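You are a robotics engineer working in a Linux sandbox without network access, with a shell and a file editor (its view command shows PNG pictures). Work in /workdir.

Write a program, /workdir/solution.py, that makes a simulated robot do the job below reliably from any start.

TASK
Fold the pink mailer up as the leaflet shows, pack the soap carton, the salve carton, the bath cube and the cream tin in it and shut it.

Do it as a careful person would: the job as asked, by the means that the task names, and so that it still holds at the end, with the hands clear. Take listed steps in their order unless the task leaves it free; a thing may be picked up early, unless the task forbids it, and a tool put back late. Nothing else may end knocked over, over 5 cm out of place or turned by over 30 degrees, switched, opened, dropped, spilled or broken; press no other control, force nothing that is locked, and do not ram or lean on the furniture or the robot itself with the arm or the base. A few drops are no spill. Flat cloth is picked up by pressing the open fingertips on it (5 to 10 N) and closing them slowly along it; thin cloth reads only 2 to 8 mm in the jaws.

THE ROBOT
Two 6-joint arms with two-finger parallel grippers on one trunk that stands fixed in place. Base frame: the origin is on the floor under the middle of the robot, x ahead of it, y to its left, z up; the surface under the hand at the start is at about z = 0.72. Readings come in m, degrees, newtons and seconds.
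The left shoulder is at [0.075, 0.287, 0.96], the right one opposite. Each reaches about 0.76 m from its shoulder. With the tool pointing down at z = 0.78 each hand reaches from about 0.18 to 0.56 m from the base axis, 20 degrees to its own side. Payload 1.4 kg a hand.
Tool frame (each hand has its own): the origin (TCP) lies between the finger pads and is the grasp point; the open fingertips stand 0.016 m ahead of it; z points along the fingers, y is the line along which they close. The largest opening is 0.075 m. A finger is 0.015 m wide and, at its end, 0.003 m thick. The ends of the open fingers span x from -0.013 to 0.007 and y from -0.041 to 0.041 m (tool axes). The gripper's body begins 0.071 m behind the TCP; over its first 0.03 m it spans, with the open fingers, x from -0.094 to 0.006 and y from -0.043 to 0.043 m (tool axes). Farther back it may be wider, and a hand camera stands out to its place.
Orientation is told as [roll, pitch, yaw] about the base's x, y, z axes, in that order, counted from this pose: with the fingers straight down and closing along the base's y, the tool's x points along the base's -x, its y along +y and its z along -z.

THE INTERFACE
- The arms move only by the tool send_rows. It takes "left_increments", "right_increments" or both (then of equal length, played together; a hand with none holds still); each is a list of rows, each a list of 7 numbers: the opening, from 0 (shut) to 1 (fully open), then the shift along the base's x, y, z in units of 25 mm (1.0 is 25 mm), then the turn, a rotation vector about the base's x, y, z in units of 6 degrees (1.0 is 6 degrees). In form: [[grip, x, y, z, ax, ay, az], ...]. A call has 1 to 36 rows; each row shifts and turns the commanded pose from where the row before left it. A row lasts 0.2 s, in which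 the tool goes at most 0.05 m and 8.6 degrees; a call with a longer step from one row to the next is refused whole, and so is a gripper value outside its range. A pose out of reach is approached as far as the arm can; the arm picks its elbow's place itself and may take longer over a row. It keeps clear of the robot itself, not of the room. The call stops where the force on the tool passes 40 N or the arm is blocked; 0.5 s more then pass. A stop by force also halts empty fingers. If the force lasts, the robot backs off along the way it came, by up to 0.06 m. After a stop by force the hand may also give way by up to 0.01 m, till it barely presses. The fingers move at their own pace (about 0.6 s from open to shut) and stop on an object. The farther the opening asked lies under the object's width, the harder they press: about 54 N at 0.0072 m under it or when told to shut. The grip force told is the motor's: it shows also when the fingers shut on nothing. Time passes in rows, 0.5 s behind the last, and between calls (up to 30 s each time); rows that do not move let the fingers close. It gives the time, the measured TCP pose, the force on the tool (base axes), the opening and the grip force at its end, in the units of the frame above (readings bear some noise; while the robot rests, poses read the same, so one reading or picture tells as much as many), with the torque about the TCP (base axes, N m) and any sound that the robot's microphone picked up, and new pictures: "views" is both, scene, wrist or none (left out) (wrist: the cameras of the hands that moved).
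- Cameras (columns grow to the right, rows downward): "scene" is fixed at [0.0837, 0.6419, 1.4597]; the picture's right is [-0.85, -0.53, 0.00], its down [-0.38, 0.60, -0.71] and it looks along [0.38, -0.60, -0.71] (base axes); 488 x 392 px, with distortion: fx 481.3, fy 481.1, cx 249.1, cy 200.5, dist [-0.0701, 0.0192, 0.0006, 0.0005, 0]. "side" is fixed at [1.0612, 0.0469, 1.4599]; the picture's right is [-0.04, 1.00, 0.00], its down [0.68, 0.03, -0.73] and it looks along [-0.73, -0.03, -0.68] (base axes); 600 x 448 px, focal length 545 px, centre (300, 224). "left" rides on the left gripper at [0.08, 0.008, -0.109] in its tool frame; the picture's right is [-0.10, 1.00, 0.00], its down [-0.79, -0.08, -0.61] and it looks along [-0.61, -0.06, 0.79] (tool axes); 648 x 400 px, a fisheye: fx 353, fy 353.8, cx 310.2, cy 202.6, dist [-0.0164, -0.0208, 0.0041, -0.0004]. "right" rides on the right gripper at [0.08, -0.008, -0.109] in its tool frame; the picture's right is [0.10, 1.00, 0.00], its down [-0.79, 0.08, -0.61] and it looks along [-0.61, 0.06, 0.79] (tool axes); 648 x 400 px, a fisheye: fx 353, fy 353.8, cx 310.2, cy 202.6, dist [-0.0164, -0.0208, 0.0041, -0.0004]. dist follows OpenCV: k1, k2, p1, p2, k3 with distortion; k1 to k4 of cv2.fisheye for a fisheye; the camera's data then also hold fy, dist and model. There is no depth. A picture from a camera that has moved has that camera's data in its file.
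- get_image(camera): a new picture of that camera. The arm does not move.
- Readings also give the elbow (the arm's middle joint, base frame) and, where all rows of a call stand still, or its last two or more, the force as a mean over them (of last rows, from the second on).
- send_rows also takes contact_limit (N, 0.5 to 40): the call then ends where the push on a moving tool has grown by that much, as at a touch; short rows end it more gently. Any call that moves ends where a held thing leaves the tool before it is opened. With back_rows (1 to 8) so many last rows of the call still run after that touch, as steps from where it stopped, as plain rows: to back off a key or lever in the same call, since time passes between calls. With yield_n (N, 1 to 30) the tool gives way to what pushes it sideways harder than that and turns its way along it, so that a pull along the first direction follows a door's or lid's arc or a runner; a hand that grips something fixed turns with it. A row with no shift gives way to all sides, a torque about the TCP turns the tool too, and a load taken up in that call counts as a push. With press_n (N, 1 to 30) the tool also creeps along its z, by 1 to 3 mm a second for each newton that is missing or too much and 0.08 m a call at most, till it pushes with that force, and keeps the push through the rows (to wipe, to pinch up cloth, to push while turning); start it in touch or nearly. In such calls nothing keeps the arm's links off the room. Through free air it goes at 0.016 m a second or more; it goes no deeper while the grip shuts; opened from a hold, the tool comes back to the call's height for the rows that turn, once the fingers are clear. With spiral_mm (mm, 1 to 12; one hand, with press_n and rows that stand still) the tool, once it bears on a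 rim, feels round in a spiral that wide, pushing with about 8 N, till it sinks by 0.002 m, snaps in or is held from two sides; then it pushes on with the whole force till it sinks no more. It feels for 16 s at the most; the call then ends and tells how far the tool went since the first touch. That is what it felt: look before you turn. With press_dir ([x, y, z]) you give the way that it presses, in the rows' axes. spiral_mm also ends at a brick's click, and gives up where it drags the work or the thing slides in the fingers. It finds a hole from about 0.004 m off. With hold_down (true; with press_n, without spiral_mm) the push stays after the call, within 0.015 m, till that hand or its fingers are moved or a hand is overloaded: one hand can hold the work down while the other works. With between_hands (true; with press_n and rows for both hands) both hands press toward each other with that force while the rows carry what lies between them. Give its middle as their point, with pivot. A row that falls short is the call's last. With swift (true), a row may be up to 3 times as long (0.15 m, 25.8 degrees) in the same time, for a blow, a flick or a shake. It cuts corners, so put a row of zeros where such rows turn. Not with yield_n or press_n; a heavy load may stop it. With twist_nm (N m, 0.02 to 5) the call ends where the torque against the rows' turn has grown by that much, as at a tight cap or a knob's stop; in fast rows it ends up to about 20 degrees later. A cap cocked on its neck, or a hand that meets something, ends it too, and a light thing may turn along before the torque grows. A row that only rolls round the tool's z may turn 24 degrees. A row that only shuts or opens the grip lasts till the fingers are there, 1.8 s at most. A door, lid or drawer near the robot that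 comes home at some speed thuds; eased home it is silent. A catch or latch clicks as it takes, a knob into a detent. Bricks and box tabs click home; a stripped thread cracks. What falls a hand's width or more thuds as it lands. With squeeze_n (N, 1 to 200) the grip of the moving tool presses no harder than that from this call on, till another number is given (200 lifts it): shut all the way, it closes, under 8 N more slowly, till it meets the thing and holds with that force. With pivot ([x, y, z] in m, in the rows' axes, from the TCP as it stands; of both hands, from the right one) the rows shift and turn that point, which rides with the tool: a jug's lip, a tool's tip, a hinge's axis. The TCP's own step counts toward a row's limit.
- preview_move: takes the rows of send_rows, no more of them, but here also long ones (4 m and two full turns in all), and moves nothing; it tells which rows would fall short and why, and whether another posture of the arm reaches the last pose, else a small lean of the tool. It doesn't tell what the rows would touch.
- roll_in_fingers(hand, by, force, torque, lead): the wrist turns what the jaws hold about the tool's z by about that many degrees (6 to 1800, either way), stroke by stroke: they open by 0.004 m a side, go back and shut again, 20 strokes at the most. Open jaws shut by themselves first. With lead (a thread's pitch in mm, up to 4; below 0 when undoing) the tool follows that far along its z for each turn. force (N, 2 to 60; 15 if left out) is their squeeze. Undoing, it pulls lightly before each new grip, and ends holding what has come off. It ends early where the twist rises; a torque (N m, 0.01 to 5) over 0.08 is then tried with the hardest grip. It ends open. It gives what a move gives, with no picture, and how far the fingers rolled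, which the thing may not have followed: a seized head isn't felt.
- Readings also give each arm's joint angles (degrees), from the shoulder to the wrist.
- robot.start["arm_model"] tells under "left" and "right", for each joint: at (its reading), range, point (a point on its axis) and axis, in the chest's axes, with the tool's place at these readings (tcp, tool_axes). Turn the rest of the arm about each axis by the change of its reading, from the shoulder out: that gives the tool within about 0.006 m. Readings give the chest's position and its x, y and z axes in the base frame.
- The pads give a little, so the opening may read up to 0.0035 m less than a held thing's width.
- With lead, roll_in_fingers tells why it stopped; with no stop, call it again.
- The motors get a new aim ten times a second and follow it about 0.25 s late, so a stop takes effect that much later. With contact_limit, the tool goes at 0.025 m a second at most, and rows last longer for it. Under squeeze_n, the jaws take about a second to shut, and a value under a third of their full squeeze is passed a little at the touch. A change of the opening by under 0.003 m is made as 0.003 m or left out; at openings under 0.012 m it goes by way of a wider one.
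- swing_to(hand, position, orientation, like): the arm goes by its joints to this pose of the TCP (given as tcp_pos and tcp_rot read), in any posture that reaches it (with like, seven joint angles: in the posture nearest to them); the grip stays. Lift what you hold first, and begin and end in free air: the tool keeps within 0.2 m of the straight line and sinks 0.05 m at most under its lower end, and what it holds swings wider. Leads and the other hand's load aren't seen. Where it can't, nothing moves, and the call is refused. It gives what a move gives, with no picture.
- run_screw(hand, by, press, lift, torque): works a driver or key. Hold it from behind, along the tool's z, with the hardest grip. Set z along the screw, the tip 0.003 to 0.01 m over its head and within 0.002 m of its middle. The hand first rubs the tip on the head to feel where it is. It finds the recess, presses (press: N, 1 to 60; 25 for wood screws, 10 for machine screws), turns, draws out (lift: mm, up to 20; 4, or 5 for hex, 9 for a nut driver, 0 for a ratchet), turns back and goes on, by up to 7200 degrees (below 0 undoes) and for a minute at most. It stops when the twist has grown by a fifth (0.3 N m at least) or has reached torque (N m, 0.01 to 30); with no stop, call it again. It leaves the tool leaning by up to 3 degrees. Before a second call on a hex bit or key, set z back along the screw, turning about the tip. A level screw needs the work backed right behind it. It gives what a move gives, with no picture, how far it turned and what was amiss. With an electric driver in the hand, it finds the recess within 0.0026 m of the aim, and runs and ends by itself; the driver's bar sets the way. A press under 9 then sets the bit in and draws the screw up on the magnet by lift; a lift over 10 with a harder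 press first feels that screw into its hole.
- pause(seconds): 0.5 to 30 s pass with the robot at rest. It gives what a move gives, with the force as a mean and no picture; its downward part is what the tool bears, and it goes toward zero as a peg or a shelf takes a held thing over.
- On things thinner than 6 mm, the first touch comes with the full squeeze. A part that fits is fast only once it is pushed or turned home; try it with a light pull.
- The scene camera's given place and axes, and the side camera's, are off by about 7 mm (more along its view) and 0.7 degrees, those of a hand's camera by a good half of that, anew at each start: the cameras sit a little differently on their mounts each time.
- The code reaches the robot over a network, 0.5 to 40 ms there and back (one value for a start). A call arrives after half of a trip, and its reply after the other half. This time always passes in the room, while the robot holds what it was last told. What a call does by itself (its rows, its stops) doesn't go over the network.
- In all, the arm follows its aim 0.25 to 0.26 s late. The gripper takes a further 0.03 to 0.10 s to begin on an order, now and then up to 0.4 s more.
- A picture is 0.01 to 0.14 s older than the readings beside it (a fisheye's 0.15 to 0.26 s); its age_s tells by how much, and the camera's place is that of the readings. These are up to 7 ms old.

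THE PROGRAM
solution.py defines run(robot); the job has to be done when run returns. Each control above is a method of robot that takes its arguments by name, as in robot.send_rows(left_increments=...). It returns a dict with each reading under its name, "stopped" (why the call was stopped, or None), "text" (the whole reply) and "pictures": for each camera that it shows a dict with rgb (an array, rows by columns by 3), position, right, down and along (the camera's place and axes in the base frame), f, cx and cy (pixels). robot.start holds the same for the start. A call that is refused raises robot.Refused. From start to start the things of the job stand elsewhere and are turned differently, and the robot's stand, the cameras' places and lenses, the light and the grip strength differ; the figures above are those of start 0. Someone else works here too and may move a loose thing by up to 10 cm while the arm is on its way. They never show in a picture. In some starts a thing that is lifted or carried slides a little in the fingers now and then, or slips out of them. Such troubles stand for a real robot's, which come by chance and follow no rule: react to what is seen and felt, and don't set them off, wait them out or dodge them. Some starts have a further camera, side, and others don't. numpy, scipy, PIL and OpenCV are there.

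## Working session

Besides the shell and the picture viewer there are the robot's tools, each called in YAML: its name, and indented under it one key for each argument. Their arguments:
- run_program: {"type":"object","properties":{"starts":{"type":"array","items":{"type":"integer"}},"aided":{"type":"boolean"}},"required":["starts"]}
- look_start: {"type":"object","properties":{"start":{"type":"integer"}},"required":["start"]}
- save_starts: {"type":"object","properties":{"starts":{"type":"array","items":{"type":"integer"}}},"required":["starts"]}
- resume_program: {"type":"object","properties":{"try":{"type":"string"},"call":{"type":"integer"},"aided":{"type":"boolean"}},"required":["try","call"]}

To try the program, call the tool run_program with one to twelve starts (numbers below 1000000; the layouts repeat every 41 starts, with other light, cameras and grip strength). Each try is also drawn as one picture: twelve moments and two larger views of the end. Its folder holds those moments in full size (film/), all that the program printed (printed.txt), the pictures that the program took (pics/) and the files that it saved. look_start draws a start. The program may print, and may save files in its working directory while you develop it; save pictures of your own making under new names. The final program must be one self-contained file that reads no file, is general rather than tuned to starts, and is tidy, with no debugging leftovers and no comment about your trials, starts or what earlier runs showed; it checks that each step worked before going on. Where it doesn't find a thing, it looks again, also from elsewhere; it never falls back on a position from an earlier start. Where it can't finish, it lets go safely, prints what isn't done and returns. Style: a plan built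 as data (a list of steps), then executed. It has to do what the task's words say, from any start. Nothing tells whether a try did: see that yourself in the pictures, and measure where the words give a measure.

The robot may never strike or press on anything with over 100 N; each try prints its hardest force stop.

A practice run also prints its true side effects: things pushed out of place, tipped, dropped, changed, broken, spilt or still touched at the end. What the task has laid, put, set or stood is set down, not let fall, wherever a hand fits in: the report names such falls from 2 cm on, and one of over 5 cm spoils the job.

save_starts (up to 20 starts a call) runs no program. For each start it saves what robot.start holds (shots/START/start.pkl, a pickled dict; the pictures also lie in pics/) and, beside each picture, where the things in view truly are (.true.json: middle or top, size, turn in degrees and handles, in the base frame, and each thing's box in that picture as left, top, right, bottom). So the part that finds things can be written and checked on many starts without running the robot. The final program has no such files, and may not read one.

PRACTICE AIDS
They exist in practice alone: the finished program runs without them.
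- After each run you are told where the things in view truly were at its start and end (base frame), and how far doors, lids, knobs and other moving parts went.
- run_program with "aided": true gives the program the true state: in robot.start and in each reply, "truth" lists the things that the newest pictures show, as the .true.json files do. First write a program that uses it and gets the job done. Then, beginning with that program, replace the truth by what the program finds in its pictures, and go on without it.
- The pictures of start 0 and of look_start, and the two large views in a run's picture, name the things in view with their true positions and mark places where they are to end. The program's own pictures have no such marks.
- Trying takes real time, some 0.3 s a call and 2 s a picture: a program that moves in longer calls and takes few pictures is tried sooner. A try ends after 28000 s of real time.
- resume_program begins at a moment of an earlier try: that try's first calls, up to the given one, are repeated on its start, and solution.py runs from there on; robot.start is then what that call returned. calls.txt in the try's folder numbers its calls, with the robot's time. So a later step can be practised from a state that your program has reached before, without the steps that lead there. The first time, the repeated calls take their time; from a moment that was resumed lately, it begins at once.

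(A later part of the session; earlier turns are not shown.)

```bash
cd /workdir/dev; cat plan.py; cat harness.py; cat build.py
```

```text
from folds import *

# ---------------------------------------------------------------- the goods
# For each: its place in the mailer, how far before its middle it is taken and the hand's lean.

Packing = collections.namedtuple('Packing', 'x y ahead lean')
PACKING = {
    'soap carton': Packing(-43, 4, 4, 28),
    'salve carton': Packing(-1, 4, 4, 28),
    'bath cube': Packing(39, 23, 5, 37),
    'cream tin': Packing(42, -19, -2, 22),
}


def grasp(name):
    """The hand's pose in the frame of an item that lies as it will in the mailer."""
    return at((0, -PACKING[name].ahead, 8.5), tilted(0, 0, -PACKING[name].lean))


def in_tray(job, item):
    return np.all(np.abs(carry(inverse(job.mailer.pose), item.pose[:3, 3])[:2]) < (95, 54))


def best_grasp(job, hand, item):
    """The slack and the pose of the best way for this hand to take the item."""
    things, options = cKDTree(job.obstacles(but=item.name)), []
    for angle in range(90, 450, item.form.period):
        pose = item.pose @ on_table(0, 0, angle, CARD * in_tray(job, item)) @ grasp(item.name)
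        slack = min(hand.margin(pose), hand.margin(moved(pose, z=45)), 30)
        if slack > 0:
            shape = hand.shape(pose, item.form.width + 16)
            slack = min(slack, trunk_gap(shape) / 1.5, 3 * (things.query(shape[:, :3])[0] - shape[:, 3]).min())
        options.append((slack, pose))
    return max(options, key=lambda option: option[0])


def pick_up(job, hand, name):
    """Goes over the item, looks again where it is and takes it."""
    for _ in range(4):
        before = job.items[name]
        width, over = before.form.width, 75 if in_tray(job, before) else 25 + before.form.thickness
        job.travel(hand, moved(best_grasp(job, hand, before)[1], z=over), width + 16, wait=1)
        views = job.views([hand])
        found = (job.find_item(name, views if over == 75 else views[:1], near(before.pose[:3, 3], 20))
                 or job.find_item(name, views, near(before.pose[:3, 3], 140)))
        if not found:
            job.seek_items([name])
            continue
        job.items[name] = found
        slack, pose = best_grasp(job, hand, found)
        if found.form is before.form and offset(hand.goal, moved(pose, z=over), 30) < 14:
            job.require(slack > 1, f'the {name} cannot be taken where it lies')
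            job.move({hand: [moved(pose, z=over - 17), pose]}, speed=8, wait=1)
            job.move({hand: [(moved(pose, z=-0.2), 0)]}, wait=5, squeeze_n=9)
            job.require(abs(hand.width - width + 1) < 4.5, f'the {name} is not in the fingers')
            return
    raise Trouble(f'the {name} is not where it was seen')


def way_is_clear(job, name, begin, end):
    """Whether the item passes the others on the straight way between two places."""
    line = np.linspace(begin[:2], end[:2], 20)
    return all(cdist(line, [item.pose[:2, 3]]).min() > item.form.radius + job.items[name].form.radius + 8
               for other, item in job.items.items() if other != name and not in_tray(job, item))


def carry_high(job, hand, name, pose):
    job.move({hand: [moved(hand.goal, z=max(0, 80 - hand.goal[2, 3]))]}, speed=10)
    job.travel(hand, moved(pose, z=70), 0, speed=25, but=name, held=hand.width)


def carry_low(job, hand, name, pose):
    """Carries the item to over a pose on the table: just clear of the table, or of the items that are in the way."""
    begin = hand.goal
    height = 12 if way_is_clear(job, name, begin[:3, 3], pose[:3, 3]) else 36
    if all(hand.reaches(moved(blend(begin, pose, part), z=height), 0, 2) for part in np.linspace(0, 1, 25)[1:]):
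        job.move({hand: [moved(begin, z=height), moved(pose, z=height)]}, speed=12)
    else:
        carry_high(job, hand, name, pose)


def put_down(job, hand, name, pose):
    job.move({hand: [(moved(pose, z=6), None, None), (pose, None, np.r_[-Z, 0, 0, 0])]}, speed=6, wait=1)
    job.require(hand.width > hand.empty_at, f'the {name} has slipped out')
    job.move({hand: [(moved(pose, z=0.2), job.items[name].form.width + 4, np.zeros(6))]}, wait=2, squeeze_n=200)
    job.move({hand: [(moved(pose, z=job.items[name].form.thickness + 5), None, None)]}, speed=10)


@contextlib.contextmanager
def holding(job, hand, name):
    """Takes the item. If what is done with it goes wrong, puts it back, or looks where it has fallen."""
    try:
        pick_up(job, hand, name)
        source, hand.empty_at = hand.goal, job.items[name].form.width - 6
        yield
    except Trouble:
        if not hand.opening and hand.width > hand.empty_at > Hand.empty_at:
            carry_high(job, hand, name, source)
            put_down(job, hand, name, source)
        elif not hand.opening:
            job.fallen.add(name)
        hand.empty_at = Hand.empty_at
        job.let_go(hand.name)
        job.seek_items([other for other in GOODS if other not in job.packed])
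        raise
    finally:
        hand.empty_at = Hand.empty_at


def in_the_way(job, points):
    spots = cKDTree(points)
    return [name for name, item in job.items.items()
            if spots.query(item.pose[:2, 3])[0] < item.form.radius + 12 and not in_tray(job, item)]


def set_aside(job, name, points):
    """Moves an item to the nearest spot where it will not be in the way."""
    hand = job.body.left if job.items[name].pose[1, 3] > job.mailer.pose[1, 3] else job.body.right
    item, taken = job.items[name], cKDTree(np.r_[points, job.keep_free])
    here, radius = item.pose[:2, 3], item.form.radius
    others = np.array([other.pose[:2, 3] for other in job.items.values() if other is not item])
    spots = GROUND[::3, ::3][job.on_mat(radius)[::3, ::3]]
    spots = spots[(taken.query(spots)[0] > radius + 22) & (cdist(spots, others).min(1) > 90)]
    spots = sorted(spots, key=lambda spot: np.linalg.norm(spot - here) + 60 * (not way_is_clear(job, name, here, spot)))
    goals = (item.changed(on_table(*spot, yaw_of(item.pose) + by)) for spot in spots[:300] for by in (0, 30, -30))
    held = inverse(item.pose) @ best_grasp(job, hand, item)[1]
    goal = next((goal for goal in goals if hand.margin(goal.pose @ held) > 10 and best_grasp(job, hand, goal)[0] > 10), None)
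    job.require(goal, f'there is no room to set the {name} aside')
    with holding(job, hand, name):
        end = goal.pose @ inverse(job.items[name].pose) @ hand.goal
        carry_low(job, hand, name, end)
        put_down(job, hand, name, end)
    job.items[name] = goal
    job.move({hand: [moved(end, z=25 + goal.form.thickness)]})


def make_room(job, points):
    """Sets aside what lies among these points, beginning with what is easiest to take."""
    for name in sorted(in_the_way(job, points), key=lambda name: -max(
            best_grasp(job, hand, job.items[name])[0] for hand in job.body.hands.values())):
        set_aside(job, name, points)


def lies_well(job, item):
    """Whether the item lies in the tray and leaves room for the wings and the tuck."""
    x, y, _ = carry(inverse(job.mailer.pose), item.points).T
    return np.abs(x).max() < 84 and -46 < y.min() and y.max() < 57


def pack(side, name):
    """Takes an item from the table, sets it down at its place in the mailer and looks whether it is there."""
    job, hand, packing = side.job, side.hand, PACKING[name]
    place = on_table(packing.x, packing.y, 0, CARD) @ grasp(name)
    above = moved(place, y=-12, z=70)
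    beside = moved(above, x=hand.side * 175 - packing.x)
    if job.rehearsing:
        job.move({hand: [(job.mailer.pose @ pose, 44, None) for pose in (above, place)]})
        return
    job.stand_back(side.other.hand)
    inside = in_tray(job, job.items[name])
    if not inside or not lies_well(job, job.items[name]) and best_grasp(job, hand, job.items[name])[0] > 3:
        with holding(job, hand, name):
            if inside:
                job.move({hand: [moved(hand.goal, z=70)]}, speed=8)
            else:
                carry_low(job, hand, name, job.mailer.pose @ moved(beside, z=-70 - CARD))
                job.move({hand: [job.mailer.pose @ beside]}, speed=12, wait=1)
                job.look([hand])
            job.move({hand: [job.mailer.pose @ pose for pose in (above, moved(place, z=25))]}, speed=10)
            put_down(job, hand, name, job.mailer.pose @ place)
        job.items[name] = job.items[name].changed(job.mailer.pose @ on_table(packing.x, packing.y, 90))
        job.move({hand: [job.mailer.pose @ above]}, speed=12)
    views = [job.view_tray(hand, carry(inverse(job.mailer.pose), job.items[name].pose[:3, 3])[0]), *job.views([])]
    if agreement(job.items[name], views)[0] < 250:
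        job.seek_items([name])
        job.require(in_tray(job, job.items[name]), f'the {name} is not in the mailer')
    job.packed.add(name)


# ---------------------------------------------------------------- placing the mailer


def handles(side, poses):
    """Poses, best first, in which the hand can lead the mailer through these poses of its own."""
    job, hand = side.job, side.hand
    if side.angle('outer') > 70:
        return [at((95, -12, 39), tilted(0, 0, -28))]
    spots = [(65, 0), (65, 30)]
    spots += [(135, 0), (135, -25), (135, 25)] if side.angle('outer') < 8 else []
    spots += [(65, 150), (110, 170)] if side.angle('back') < 8 else []
    card, options = cKDTree(job.mailer.points), []
    balls = hand_shape(0, hand.side)
    far = np.linalg.norm(balls[:, :3], axis=1)
    for (x, y), yaw, out, back in itertools.product(spots, (-90, -60, -30, 0, 30, 60, 90), (0, 18), (0, -15, -30)):
        local = at((x, y, 3), tilted(yaw, out, back))
        along = [pose @ inverse(job.mailer.pose) @ side.world(local) for pose in poses]
        slack = min(20, *map(hand.margin, along), *(pose[0, 3] - job.near + 32 for pose in along))
        if slack > 3:
            clear = (card.query(carry(along[0], balls[:, :3]))[0] - 1.5 - balls[:, 3]) / np.clip(far / 80, 0.25, 1)
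            slack = min(slack, clear[far > 14].min(), *(trunk_gap(hand.shape(pose, 0)) - 10 for pose in along))
        if slack > 3:
            options.append((slack + x / 15 - abs(y) / 50, local))
    return [local for _, local in sorted(options, key=lambda option: -option[0])]


def lead(job, goal):
    """Moves the hands that bear on the mailer as if they took it along to the goal, with the pull that this needs."""
    paths, begin = {}, job.mailer.pose
    for hand in job.body.hands.values():
        way = [blend(begin, goal, part) @ inverse(begin) @ hand.goal for part in np.linspace(0, 1, 7)]
        pulls = [np.r_[(b - a)[:2, 3] * 2.6 / max(0.7, np.linalg.norm((b - a)[:2, 3])), -7, 0, 0, 0] for a, b in zip(way, way[1:])]
        paths[hand] = [(None, None, pulls[0])] + [(pose, None, pull) for pose, pull in zip(way[1:], pulls)]
    job.move(paths, speed=9, wait=1)
    job.mailer = job.mailer.changed(blend(begin, goal, 0.9))


def drag(job, stance):
    """Leads the mailer with both hands to the stance, or as far toward it as they can."""
    sides, begin = [Side(job, name) for name in HANDS], job.mailer.pose

    def apart(pair):
        return all(gap(*(side.hand.shape(pose @ inverse(begin) @ side.world(local), 0)
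                         for side, local in zip(sides, pair))) > 20 for pose in poses)

    for share in (1, 0.6, 0.3):
        goal = blend(begin, stance, share)
        poses = [blend(begin, goal, part) for part in (0, 0.55, 1.1)]
        pair = next(filter(apart, itertools.product(*(handles(side, poses)[:12] for side in sides))), None)
        if pair:
            break
    job.require(pair, 'the mailer cannot be moved to where it is needed')
    for side, local in zip(sides, pair):
        if side.angle('outer') > 70:
            clasp(side)
        else:
            side.approach(moved(local, z=28), 0, confirm=side is sides[1])
    down = np.r_[-7 * Z, 0, 0, 0]
    job.move({side.hand: [side.world(local), (None, None, down)] for side, local in zip(sides, pair)}, speed=9)
    with contextlib.suppress(Trouble):
        for _ in range(4):
            lead(job, goal)
            job.look([side.hand for side in sides])
            if offset(job.mailer.pose, goal) < 5:
                break
    job.move({side.hand: [(moved(side.hand.goal, *(side.hand.pose - side.hand.goal)[:2, 3]), None, down)] for side in sides})
    for side in sides:
        (unclasp if side.angle('outer') > 70 else lift_off)(side)


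def swept(mailer, stance):
    flat = carry(inverse(mailer.pose), mailer.points[mailer.points[:, 2] < 40])
    return np.concatenate([carry(blend(mailer.pose, stance, part), thinned(flat))[:, :2] for part in np.linspace(0, 1, 9)])


def rehearse(job, steps):
    rehearsal = Rehearsal(job)
    for step in steps:
        step.action(Side(rehearsal, step.side), *step.arguments)
    return rehearsal


def choose_stance(job, rehearsal):
    """The worth and the pose of the best place for the mailer: easy to reach, near, and with few items in the way."""
    best, here = (-99, None), job.mailer.pose
    for spread in ((120, 140, 48), (20, 24, 6), (8, 8, 2)):
        middle = best[1] or (390, 0, -90)
        for place in itertools.product(*(np.linspace(m - s, m + s, 9 if best[1] is None else 5) for m, s in zip(middle, spread))):
            cost = np.linalg.norm(place[:2] - here[:2, 3]) / 120 + abs(wrap(place[2] - yaw_of(here))) / 30
            worth = min(12, rehearsal.slack(on_table(*place), max(-12, best[0] + cost))) - cost
            if worth > best[0]:
                best = max(best, (worth - 0.8 * len(in_the_way(job, rehearsal.footprint(on_table(*place)))), place))
    return best[0], on_table(*best[1])


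def take_stance(job, rehearsal, stance, wanted):
    """Moves the mailer to the stance unless what was rehearsed can be done where it is, and clears the room for that."""
    wanted = min(wanted, rehearsal.slack(stance) - 2)
    for less in (0, 1, 2, 3):
        if rehearsal.slack(job.mailer.pose) >= max(1.5, wanted - less):
            break
        make_room(job, swept(job.mailer, stance))
        drag(job, stance)
        job.survey()
    job.require(rehearsal.slack(job.mailer.pose) > 1, 'the mailer does not lie where the hands can work on it')
    make_room(job, rehearsal.footprint(job.mailer.pose))


# ---------------------------------------------------------------- the plan

Step = collections.namedtuple('Step', 'title side action arguments bends')
Stage = collections.namedtuple('Stage', 'stance steps')
ATTEMPTS = 4


def stage_options(job):
    """The stages of the job in their order, each as the ways to do it; a way is a list of steps."""
    def wall(name):
        return [[Step(f'raise the {name} wall', side, raise_wall, (name,),
                      {name: (52, 110), f'{side} {name} ear': (-60, 130), f'{side} wing': (-90, 180)})] for side in HANDS]

    def hand_for(name):
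        return 'left' if job.items[name].pose[1, 3] > job.mailer.pose[1, 3] else 'right'

    tray = [Step(f'fold the {side} ears in', side, fold_ears, (),
                 {f'{side} back ear': (40, 180), f'{side} front ear': (40, 180)}) for side in HANDS]
    tray += [Step(f'lift the end of the {side} side', side, start_side_wall, (), {f'{side} inner': (6, 60)}) for side in HANDS]
    tray += [Step(f'fold the {side} side wall', side, fold_side, (),
                  {f'{side} outer': (78, 110)}) for side in HANDS[::-1]]
    goods = [Step(f'pack the {name}', hand_for(name), pack, (name,), {}) for name in GOODS]
    lid = [Step('shut the lid', 'right', shut_lid, (), {'lid': (84, 100)})]
    return [wall('back'), wall('front'), [tray + goods + lid]]


def make_plan(job):
    """Chooses for each stage the way to do it and the mailer's place."""
    plan, state = [], Rehearsal(job)
    for ways in stage_options(job):
        rehearsals = [rehearse(state, steps) for steps in ways]
        (_, stance), steps, rehearsal = max(zip((choose_stance(state, each) for each in rehearsals), ways, rehearsals),
                                            key=lambda option: option[0][0])
        job.keep_free = np.r_[job.keep_free, swept(state.mailer, stance), rehearsal.footprint(stance)]
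        state.mailer = rehearsal.mailer.changed(stance)
        plan.append(Stage(stance, steps))
    return plan


def carry_out(job, stage, step):
    """Does a step and looks whether it worked, again and again if need be."""
    for _ in range(ATTEMPTS):
        try:
            first = step is stage.steps[0]
            take_stance(job, rehearse(job, stage.steps if first else [step]), stage.stance, 7 if first else 3)
            step.action(Side(job, step.side), *step.arguments)
            job.survey({crease: high for crease, (_, high) in step.bends.items()})
            for crease, (low, high) in step.bends.items():
                job.require(low <= job.mailer.angles[crease] <= high,
                            f'the {crease} is at {job.mailer.angles[crease]:.0f} degrees')
            return
        except (Trouble, job.robot.Refused) as trouble:
            print(f'{step.title}: {trouble}')
            job.let_go(step.side)
            with contextlib.suppress(Trouble):
                job.survey({crease: high for crease, (_, high) in step.bends.items()})
    raise Trouble(f'could not {step.title}')


def prepare(job):
    """Finds the things and makes the plan, as a list of (stage, step)."""
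    for _ in range(ATTEMPTS):
        try:
            job.get_bearings()
            return [(stage, step) for stage in make_plan(job) for step in stage.steps]
        except (Trouble, job.robot.Refused) as trouble:
            print(f'look round: {trouble}')
            job.let_go()
    raise Trouble('could not find the mailer and the goods')


def run(robot):
    job, left = Job(robot), None
    try:
        left = prepare(job)
        while left:
            carry_out(job, *left[0])
            left.pop(0)
    except Trouble as trouble:
        job.let_go()
        print(f'Stopped: {trouble}. Not done: {", ".join(step.title for _, step in left) if left else "anything"}.')
# development harness: logs, saves states, resumes
import plan as P, job as J
from plan import *
import pickle,time,os,traceback,sys
np.set_printoptions(precision=1,suppress=True,linewidth=190)
def tname(k):
    k=k[12:];return k.replace('wall top','top').replace('lid wing','wing').replace(' flap','').replace(' wall','')
def short(k): return ''.join(w[0].upper() for w in k.split()[:-1])+k.split()[-1]
G=np.eye(4)
def tpose(t): return G@on_table(t['centre'][0]*1000,t['centre'][1]*1000,t['yaw'])
def diff(a,b): return np.r_[(a-b)[:2,3],wrap(yaw_of(a)-yaw_of(b),90)]
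def xy(a): return np.r_[a[:2,3],yaw_of(a)].round()
class Spy:
    def __init__(s,robot,n=0,drop=()):
        s.robot,s.n,s.truth,s.fresh,s.Refused,s.drop=robot,n,{},{},robot.Refused,drop
        s.start=dict(robot.start);s.start['pictures']={k:v for k,v in robot.start.get('pictures',{}).items() if k not in drop}
        s.t=robot.start.get('t',0);s.note(robot.start);s.log=[];s.job=None;s.pics=0
    def note(s,r):
        s.t=r.get('t',s.t)
        for t in r.get('truth') or []: s.truth[t['name']]=t;s.fresh[t['name']]=s.n
    peek=0;shown={};within={}
    def send_rows(s,**k):
        call=s.__getattr__('send_rows');keys=[x for x in k if x.endswith('_increments')];n=len(k[keys[0]])
        where=[x.name for x in traceback.extract_stack()]
        s.peek=next((s.within[w] for w in where[::-1] if w in s.within),0)
        if not s.peek or 'travel' in where: return call(**k)
        heard=None
        for a in range(0,n,s.peek):
            r=call(**dict(k,**{x:k[x][a:a+s.peek] for x in keys}));heard=r.get('heard') or heard
            o=f"    {s.n} {s.log[-1]['where'].split('/')[-1]} {min(n,a+s.peek)}/{n}"
            [s.get_image(camera=c) for c in s.cam.split()];m=s.truth.get('pink mailer');M=s.job.mailer.pose
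            for x in keys:
                h=copy.copy(s.job.body.hands[x.split('_')[0]]);h.read(r);mi=np.diag([h.side,1,1,1])
                o+=f" {h.name[0]} {(mi@inverse(M)@h.pose)[:3,3]} w {h.width:.1f}"+(f" N {r[h.name+'_grasp_force']:.0f}" if r[h.name+'_grasp_force']>2 else '')
            if m:
                D=inverse(M)@tpose(m);D=np.r_[D[:2,3],yaw_of(D)]
                if np.abs(D-s.shown.get('box',0)).max()>1.5: o+=f' BOX {D.round()}';s.shown['box']=D
                if m['tilt']>1: o+=f" tilt {m['tilt']}"
            ch={c:v for c,v in s.angles().items() if abs(v-s.shown.get(c,0))>=2};s.shown.update(ch)
            print(o,*[f'{short(c)} {v:.0f}' for c,v in ch.items()])
            if r['stopped']:
                r=dict(r,stopped=re.sub(r'row (\d+)',lambda m:f'row {int(m[1])+a}',r['stopped']));break
        return dict(r,heard=heard) if heard else r
    def __getattr__(s,name):
        def call(**k):
            r=getattr(s.robot,name)(**k);s.n+=1;s.note(r);s.pics+=len(r.get('pictures',{}))
            f=[x for x in traceback.extract_stack() if x.filename.endswith(('folds.py','plan.py'))]
            where='/'.join(f'{x.name}:{x.lineno}' for x in f[-2:])
            s.log.append(dict({a:b for a,b in r.items() if a not in('pictures','text')},n=s.n,call=name,where=where,args=k,
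                M=s.job.mailer and s.job.mailer.pose,goal={h.name:(h.goal,h.force,h.aim,h.wanted,h.way,h.opening) for h in s.job.body.hands.values()},A=s.job.mailer and s.job.mailer.angles))
            for x in r:
                if not x.startswith(('left','right','chest')) and x not in ('t','text','truth','pictures','stops so far') and not x.startswith('stopped ') and r[x]: print(f'   !! {s.n} {where} {x}: {str(r[x])[:90]}')
            return r
        return call
    def show(s,tag,side,names,cams='scene side left right'):
        [s.get_image(camera=c) for c in cams.split() if c in s.start['pictures']];job=s.job;F={tname(k):s.n-v for k,v in s.fresh.items()};A=s.angles()
        m=s.truth['pink mailer'];D=inverse(job.mailer.pose)@tpose(m)
        print('   ',s.n,tag,*[f'{short(k)} {A[k]}'+('' if F[k]<len(cams.split()) else '?') for k in map(side.crease,names)],'w',round(side.hand.width,1),round(job.body.reply[side.name+'_grasp_force']),(side.mirror@inverse(job.mailer.pose)@side.hand.pose)[:3,3],'box',xy(D),m['tilt'])
    def angles(s): return {tname(k):t['now'] for k,t in s.truth.items() if 'now' in t}
def pack_view(v):
    p=dict(v.picture);p['rgb']=cv2.imencode('.png',p['rgb'])[1].tobytes();return dict(picture=p,pose=v.pose,doubt=v.doubt,balls=v.balls,hand=v.hand and v.hand.name)
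def unpack_view(d):
    p=dict(d['picture']);p['rgb']=cv2.imdecode(np.frombuffer(p['rgb'],np.uint8),1);return View(p,d['pose'],d['doubt'],d['balls'],d['hand'])
def lite(t): return t and (t.name,t.pose,t.angles,FORMS.get(t.name,(BLANK,)).index(t.form))
def heavy(t): return t and Thing(t[0],FORMS.get(t[0],(BLANK,))[t[3] if len(t)>3 else 0],t[1],t[2])
def state_of(job):
    d=dict(job.__dict__);d.pop('robot');b=copy.copy(job.body);b.robot=None;b.reply=None;d['body']=b
    d['mailer']=lite(job.mailer);d['items']={k:lite(v) for k,v in job.items.items()};return d
def job_of(d,robot):
    job=Job.__new__(Job);job.fallen=set();job.__dict__.update(d);job.robot=job.body.robot=robot
    job.mailer=heavy(d['mailer']);job.items={k:heavy(v) for k,v in d['items'].items()};return job
def instrument(spy):
    os.makedirs('looks',exist_ok=True);last={}
    init=View.__init__
    def vinit(s,picture,pose,doubt,balls=(),hand=None): init(s,picture,pose,doubt,balls,hand);s.balls=balls
    View.__init__=vinit
    views0=Job.views;seen={}
    def views(s,hands): seen['v']=views0(s,hands);return seen['v']
    Job.views=views
    look0=Job.look
    def look(s,hands,loose=None,*a,**k):
        loose=loose or {};before=s.mailer;t0=time.process_time()
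        try: return look0(s,hands,loose,*a,**k)
        finally:
            A=spy.angles();m=spy.truth.get('pink mailer')
            pickle.dump(dict(views=[pack_view(v) for v in seen['v']],before=lite(before),after=lite(s.mailer),loose=loose,truth=spy.truth,G=G),open(f'looks/{spy.n:04d}.pkl','wb'))
            o=f'  {spy.n} look {"".join(h.name[0] for h in hands)} at {xy(s.mailer.pose)} moved {diff(s.mailer.pose,before.pose)}'
            if m: o+=f' ERR {diff(s.mailer.pose,tpose(m))}'+(f' tilt {m["tilt"]}' if m['tilt']>1 else '')
            o+=''.join(f' {short(c)} {s.mailer.angles[c]:.0f}'+(f'({A[c]:.0f})' if c in A else '') for c in loose)
            ch={c:a for c,a in A.items() if abs(a-last.get(c,0))>=5 and c not in loose};last.update(ch);last.update({c:A[c] for c in loose if c in A})
            if ch: o+=' |'+''.join(f' {short(c)} {a:.0f}~{s.mailer.angles[c]:.0f}' for c,a in ch.items())
            print(o)
    Job.look=look
    find0=Job.find_item;count=itertools.count()
    def find(s,k,views,allowed):
        it=find0(s,k,views,allowed)
        if spy.n>70:
            pickle.dump(dict(views=[pack_view(v) for v in views],before=lite(s.mailer),truth=spy.truth,G=G,name=k,allowed=allowed),open(f'looks/item{spy.n:04d}_{next(count)}.pkl','wb'))
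            t=spy.truth[k];print(f'  {spy.n} find {k[:4]} {len(views)}v',f"{xy(inverse(s.mailer.pose)@it.pose)}f{lite(it)[3]} ERR{diff(it.pose,tpose(t))} z{t['centre'][2]*1000-720:.0f}" if it else 'NONE')
        return it
    Job.find_item=find
    tray0=Job.view_tray
    def tray(s,hand,x):
        v=tray0(s,hand,x);pickle.dump(dict(views=[pack_view(v)],before=lite(s.mailer),truth=spy.truth,G=G),open(f'looks/tray{spy.n:04d}.pkl','wb'))
        m=tpose(spy.truth['pink mailer'])
        print(f'  {spy.n} tray',*[f"{k[:4]} {v.agreement(i).round()} at {xy(inverse(m)@tpose(spy.truth[k]))} z{spy.truth[k]['centre'][2]*1000-720:.0f}" for k,i in s.items.items() if in_tray(s,i) and k not in s.packed])
        return v
    Job.view_tray=tray
    def loud(name):
        f=getattr(P,name)
        def g(job,*a,**k):
            print(f'  {spy.n} {name}',*[xy(x) if np.shape(x)==(4,4) else getattr(x,'name',x) for x in a if np.ndim(x)==0 or np.shape(x)==(4,4)])
            return f(job,*a,**k)
        setattr(P,name,g)
    for n in ('drag','set_aside'): loud(n)
def session(resume=None,stop=None,drop=(),hook=None,within=(),cam='side',attempts=None):
    """resume=(run folder prefix, step index); stop=last step index"""
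    def run(robot):
        import glob
        t0=time.time();index=0;plan=None;real=sys.stdout;sys.stdout=open('out.txt','w',buffering=1)
        if resume:
            cands=[(pickle.load(open(f'/workdir/runs/{a}/state_{b:02d}.pkl','rb')),a,b) for a,b in (resume if isinstance(resume,list) else [resume])]
            S,a,index=min(cands,key=lambda c:sum(np.abs(h.arm.joints(tool_pose(robot.start,h.name))-h.joints).sum() for h in c[0]['job']['body'].hands.values()));print('resumed',a,index)
            spy=Spy(robot,S['n'],drop);spy.truth=S['truth'];G[:]=S.get('G',G);job=job_of(S['job'],spy)
            spy.start['pictures']=S['lenses'];spy.job=job;instrument(spy)
            plan=rebuild(job,S['plan'])
        else:
            spy=Spy(robot,0,drop);job=Job(spy);spy.job=job;instrument(spy)
        spy.within,spy.cam=dict(within),cam
        if attempts: P.ATTEMPTS=attempts
        try:
            if not resume:
                plan=prepare(job);m=spy.truth.get('pink mailer')
                print('bearings',spy.n,round(spy.t),xy(job.mailer.pose),m and diff(job.mailer.pose,tpose(m)),'table',job.near,job.far,job.right,job.left,list(job.fixed))
                if m: G[:]=job.mailer.pose@inverse(tpose(m))
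                print('  items',*[f'{xy(i.pose)}'+(f'{diff(i.pose,tpose(spy.truth[k]))}' if k in spy.truth else '') for k,i in job.items.items()])
                print('  plan',*[f'{xy(st.stance)} {st.steps[0].side}' for st,sp in plan if sp is st.steps[0]])
            if hook: return hook(job,plan,spy)
            while index<len(plan) and (stop is None or index<=stop):
                save(job,spy,plan,index)
                print(f'[{index}] call {spy.n} t {spy.t:.0f} real {time.time()-t0:.0f}: {plan[index][1].title} ({plan[index][1].side})')
                carry_out(job,*plan[index]);index+=1
            save(job,spy,plan,index)
        except Trouble as e: print('STOPPED',e);job.let_go()
        except Exception: traceback.print_exc(file=sys.stdout)
        finally:
            pickle.dump(spy.log,open('log.pkl','wb'));print(f'end [{index}] call {spy.n} t {spy.t:.0f} real {time.time()-t0:.0f} cpu {time.process_time():.0f} pics {spy.pics}')
            sys.stdout=real;print(*[l for l in open('out.txt') if not l.startswith((' ','[','bear'))][-6:],sep='')
    return run
def save(job,spy,plan,index):
    lenses={k:{a:b for a,b in p.items() if a!='rgb'} for k,p in spy.start['pictures'].items()}
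    pickle.dump(dict(job=state_of(job),n=spy.n,G=G,truth=spy.truth,lenses=lenses,plan=[(st.stance,sp.title,sp.side) for st,sp in plan]),open(f'state_{index:02d}.pkl','wb'))
def rebuild(job,saved):
    out=[];k=0
    for ways in stage_options(job):
        steps=next((w for w in ways if w[0].side==saved[k][2]),ways[0]);st=Stage(saved[k][0],steps);out+=[(st,s) for s in steps];k+=len(steps)
    return out
# concatenates the modules into one file
import re,sys
order='geo kin body things sight calib job folds plan'.split()
imports=[];parts=[]
for m in order:
    L=[]
    for line in open(f'/workdir/dev/{m}.py').read().splitlines():
        if re.match(r'from (%s) import \*'%'|'.join(order),line): continue
        if re.match(r'(import|from) \S+',line): imports.append(line) if line not in imports else 0;continue
        L.append(line)
    parts.append('\n'.join(L).strip('\n'))
std=sorted(i for i in imports if i.split()[1] in 'collections contextlib copy functools itertools math'.split())
rest=[i for i in imports if i not in std];rest=sorted(i for i in rest if i.startswith('import'))+sorted(i for i in rest if i.startswith('from'))
head='"""Folds the pink mailer, packs the four goods in it and shuts it."""\n'
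text=head+'\n'.join(std)+'\n\n'+'\n'.join(rest)+'\n\n'+'\n\n\n'.join(parts)+'\n'
open(sys.argv[1] if len(sys.argv)>1 else '/workdir/solution.py','w').write(text)
print(len(text.splitlines()),'lines')
```

```bash
cd /workdir/dev; sed -n 1,75p job.py; cat things.py; cat an.py; cat mont.py
```

```text
from calib import *

# ---------------------------------------------------------------- the job's state, and looking at it


def tilted(yaw=0, out=0, back=0):
    """A hand that points down with its camera toward -y, turned by yaw, its top then leant toward +x and +y."""
    return turn([-back, out, 0]) @ turn(Z * (90 + yaw)) @ DOWN


def at(point, rotation, tip=(0, 0, 0)):
    """The hand's pose that brings one of its own points to a point."""
    return frame(rotation, np.asarray(point, float) - rotation @ np.asarray(tip, float))


def moved(pose, x=0, y=0, z=0):
    return frame(origin=(x, y, z)) @ pose


def drawn_back(pose, by):
    return pose @ frame(origin=-by * Z)


def load(*force):
    """A waypoint that only changes the push."""
    return None, None, force


def jaws(opening):
    """A waypoint that only changes the opening."""
    return None, opening


LID_ROOM = block((-150, 150), (-170, 200), (0, 215), step=25)


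class Job:
    """The robot, and what it knows of the things on the table."""

    rehearsing = False

    def __init__(self, robot):
        self.robot, self.body = robot, Body(robot)
        self.fixed = {name: inverse(TABLE) @ camera_pose(picture)
                      for name, picture in robot.start['pictures'].items() if name not in HANDS}
        self.calibrated = False
        self.mailer, self.items, self.packed, self.fallen = None, {}, set(), set()
        self.near, self.far, self.right, self.left = 100.0, 900.0, -650.0, 650.0
        self.keep_free = np.zeros((0, 2))
        self.watching = {}

    def require(self, condition, complaint):
        if not condition:
            raise Trouble(complaint)

    def move(self, paths, **options):
        for hand in paths:
            self.watching.pop(hand.name, None)
        return self.body.move(paths, **options)

    def pause(self, seconds):
        self.body.take(self.robot.pause(seconds=seconds))

    def obstacles(self, but=None):
        wall = block((self.far, self.far), (self.right, self.left), (0, 300), step=20)
        things = [self.mailer, *(item for name, item in self.items.items() if name != but)]
        return np.concatenate([wall + np.outer(wall[:, 2], X) / 5, *(thing.points for thing in things)])

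    def travel(self, hand, pose, opening, speed=40.0, wait=0, but=None, held=None):
        way = self.body.find_way(hand, pose, held or opening, self.obstacles(but))
        self.move({hand: [(step, opening, np.zeros(6)) for step in way]}, speed=speed, wait=wait)

    def view(self, camera):
        picture = self.robot.get_image(camera=camera)['pictures'][camera]
        hand = self.body.hands.get(camera)
from geo import *

# ---------------------------------------------------------------- the things
# The mailer's frame: the origin is on the table under the middle of the bottom,
# x points to its right side, y to its back, z up.

CARD = 2.7


def mirrored(half):
    return half + [(-x, y) for x, y in reversed(half) if x]


def arc(x, y, radius, begin, end, count=5):
    return [(x + radius * math.cos(a), y + radius * math.sin(a)) for a in np.radians(np.linspace(begin, end, count))]


def die_cut():
    """Panels as name: (parent, point of the crease, its axis, outline in the flat blank)."""
    panels = {
        'bottom': (None, (0, 0), Z, mirrored([(98.3, -54), (98.3, 54)])),
        'front': ('bottom', (0, -54), -X, mirrored(arc(0, -112, 11, 90, 0) + [(95, -112), (95, -54)])),
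        'back': ('bottom', (0, 54), X, mirrored([(95, 54), (95, 111.7)])),
        'lid': ('back', (0, 111.7), X, mirrored([(87, 111.7), (87, 216.2)])),
        'tuck': ('lid', (0, 216.2), X, mirrored([(82, 216.2)] + arc(64, 249.3, 18, 0, 90))),
    }
    ear = [(95, 57), (145, 57), (145, 96), (120, 110), (95, 110)]
    wing = [(87, 115), (103, 119), (118, 131), (130, 147.5), (136, 161), (136, 192), (87, 211)]
    inner = [(163, 51), (219.7, 50), (219.7, 39), (222.3, 37), (222.3, 20), (219.7, 18)]
    inner += [(x, -y) for x, y in reversed(inner)]
    for side, s in (('right ', 1), ('left ', -1)):
        def own(points, sy=1):
            return [(s * x, sy * y) for x, y in points]
        panels.update({
            side + 'front ear': ('front', (s * 95, 0), -s * Y, own(ear, -1)),
            side + 'back ear': ('back', (s * 95, 0), -s * Y, own(ear)),
            side + 'outer': ('bottom', (s * 98.3, 0), -s * Y,
                             own([(98.3, -55.3), (156.3, -55.3), (156.3, 55.3), (98.3, 55.3)])),
            side + 'top': (side + 'outer', (s * 156.3, 0), -s * Y, own([(156.3, -51), (163, -51), (163, 51), (156.3, 51)])),
            side + 'inner': (side + 'top', (s * 163, 0), -s * Y, own(inner)),
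            side + 'wing': ('lid', (s * 87, 0), -s * Y, own(wing)),
        })
    return panels


def round_about(outline, step):
    """Evenly spaced points along an outline, and its direction at each."""
    corners, points, along = np.array(outline, float), [], []
    for a, b in zip(corners, np.roll(corners, -1, 0)):
        count = max(1, round(np.linalg.norm(b - a) / step))
        points += [a + (b - a) * index / count for index in range(count)]
        along += [(b - a) / count] * count
    return np.array(points), np.array(along)


def lifted(points, height):
    return np.c_[points, np.full(len(points), height)]


class Form:
    """Hinged slabs of one thickness, with points on their rims, round their faces and all over them."""

    def __init__(self, parts, thickness):
        self.parts, self.thickness = parts, thickness
        rims, self.faces, clouds = [], [], []
        for index, (_, _, _, outline) in enumerate(parts.values()):
            ring, along = round_about(outline, 5.0)
            for height in (0, thickness):
                rims.append(np.c_[lifted(ring + along / 2, height), lifted(unit(along), 0),
                                  lifted(np.full(len(ring), thickness - 2 * height), index)])
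            layers = np.linspace(0, thickness, 3 + int(thickness / 2))
            self.faces += [(index, lifted(round_about(outline, 12.0)[0], height)) for height in layers]
            rims += [np.array([[*corner, height, *Z, 0, index]]) for corner in outline for height in layers[2:-2:2]]
            contour = np.array(outline, np.float32)
            inner = [(x, y) for x in np.arange(ring[:, 0].min() + 3, ring[:, 0].max(), 7.0)
                     for y in np.arange(ring[:, 1].min() + 3, ring[:, 1].max(), 7.0)
                     if cv2.pointPolygonTest(contour, (x, y), False) > 0]
            clouds.append(lifted(lifted(np.r_[inner, ring], thickness - CARD / 2), index))
        rims, clouds = np.concatenate(rims), np.concatenate(clouds)
        self.rim, self.along, self.across, self.rim_part = rims[:, :3], rims[:, 3:6], rims[:, 6], rims[:, 7].astype(int)
        self.cloud, self.cloud_part = clouds[:, :3], clouds[:, 3].astype(int)
        self.loops = np.concatenate([loop for _, loop in self.faces])
        self.loop_part = np.concatenate([[index] * len(loop) for index, loop in self.faces])
        self.loop_ends = np.cumsum([len(loop) for _, loop in self.faces])[:-1]
        self.creases = list(parts)[1:]
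        self.carries = np.array([[crease in self.line(name) for crease in self.creases] for name in parts], bool)

    def line(self, name):
        """A part and all that it hangs on."""
        return [name] + self.line(self.parts[name][0]) if name else []

    def poses(self, angles):
        """The motion of each part out of the flat form."""
        poses = {}
        for name, (parent, point, axis, _) in self.parts.items():
            poses[name] = poses[parent] @ about((*point, CARD / 2), axis * angles.get(name, 0)) if parent else np.eye(4)
        return poses


BLANK = Form(die_cut(), CARD)


def solid(length, width, height):
    """A block, or with no width a round tin."""
    outline = mirrored([(length / 2, -width / 2), (length / 2, width / 2)]) if width else arc(0, 0, length / 2, 15, 360, 24)
    form = Form({'body': (None, (0, 0), Z, outline)}, height)
    form.width, form.radius = width or length, math.hypot(length, width) / 2
    form.period = 15 if not width else 90 if width == length else 180
    return form


def on_table(x, y, yaw, z=0.0):
    return frame(turn(Z * yaw), (x, y, z))


def yaw_of(pose):
    return math.degrees(math.atan2(pose[1, 0], pose[0, 0]))


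class Thing:
    """Where a thing is thought to be, and how far its creases are bent."""

    def __init__(self, name, form, pose, angles=None):
        self.name, self.form, self.pose = name, form, pose
        self.angles = dict.fromkeys(form.creases, 0.0) | (angles or {})

    def changed(self, pose=None, angles=None):
        return Thing(self.name, self.form, self.pose if pose is None else pose, self.angles | (angles or {}))

    def part_poses(self):
        return self.pose @ np.array(list(self.form.poses(self.angles).values()))

    def place(self, points, parts):
        poses = self.part_poses[parts]
        return np.einsum('nij,nj->ni', poses[:, :3, :3], points) + poses[:, :3, 3]

    def points(self):
        return self.place(self.form.cloud, self.form.cloud_part)
# analysis helpers
from harness import *
import harness as H,glob
def run_dir(n,s): return glob.glob(f'/workdir/runs/{n:03d}_start{s}')[0]
def load_log(n,s): return pickle.load(open(run_dir(n,s)+'/log.pkl','rb'))
def load_state(n,s,i):
    S=pickle.load(open(run_dir(n,s)+f'/state_{i:02d}.pkl','rb'));H.G[:]=S['G']
    class R: start={'pictures':S['lenses']};Refused=RuntimeError
    return job_of(S['job'],R),S
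def local(job,e,name,M=None):
    h=job.body.hands[name];h.read(e);M=e['M'] if M is None else M;m=np.diag([h.side,1,1,1])
    return m@inverse(M)@h.pose@np.diag([1,h.side,1,1]),m@inverse(M)@e['goal'][name][0]@np.diag([1,h.side,1,1])
def trace(n,s,a,b,i=0):
    job,S=load_state(n,s,i)
    for e in load_log(n,s):
        if a<=e['n']<=b and e['call']=='send_rows':
            o=f"{e['n']} {e['where'].split('/')[-1]}"
            for name in HANDS:
                if name+'_increments' in e['args']:
                    p,g=local(job,e,name);o+=f" {name[0]} {p[:3,3]} off {(p-g)[:3,3]} w {e[name+'_grip_width']*1000:.1f}"
            print(o)
PARTS=list(BLANK.parts)
def label(hand,opening,i):
    n=len(hand_shape(2*round(float(opening)/2),hand.side));hs=hand_shape(2*round(float(opening)/2),hand.side)
    if i>=n: return ['upper','fore','wrist','yoke','link'][sum(int(i-n>=k) for k in (8,17,18,19))]
    return str(hs[i].round().astype(int).tolist())
def clearances(hand,pose,opening,thing,skip=(),top=3,arm=True):
    if arm: s=hand.shape(pose,opening)
    else: hs=hand_shape(2*round(float(opening)/2),hand.side);s=np.c_[carry(pose,hs[:,:3]),hs[:,3]]
    out=[((s[:,2]-s[:,3]).min(),'table',label(hand,opening,(s[:,2]-s[:,3]).argmin()))]
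    for k,name in enumerate(PARTS):
        if name in skip: continue
        d=cKDTree(thing.points[BLANK.cloud_part==k]).query(s[:,:3])[0]-s[:,3]-1.4;out.append((d.min(),short(name),label(hand,opening,d.argmin())))
    return ' '.join(f'{b}:{a:.0f}{c}' for a,b,c in sorted(out)[:top])
import sys,cv2,numpy as np
def mont(files,out,cols,scale=1.0,labels=None):
    ims=[]
    for i,f in enumerate(files):
        im=cv2.imread(f) if isinstance(f,str) else f
        im=cv2.resize(im,None,fx=scale,fy=scale,interpolation=cv2.INTER_AREA if scale<1 else cv2.INTER_CUBIC)
        l=labels[i] if labels else (f.replace('/pics','')[-28:] if isinstance(f,str) else '')
        cv2.putText(im,l,(3,12),0,0.4,(0,255,255),1)
        ims.append(im)
    h=max(i.shape[0] for i in ims);w=max(i.shape[1] for i in ims)
    R=(len(ims)+cols-1)//cols
    M=np.zeros((R*h,cols*w,3),np.uint8)
    for k,i in enumerate(ims): M[k//cols*h:k//cols*h+i.shape[0],k%cols*w:k%cols*w+i.shape[1]]=i
    cv2.imwrite(out,M)
if __name__=='__main__':
    mont(sys.argv[4:],sys.argv[1],int(sys.argv[2]),float(sys.argv[3]))
```

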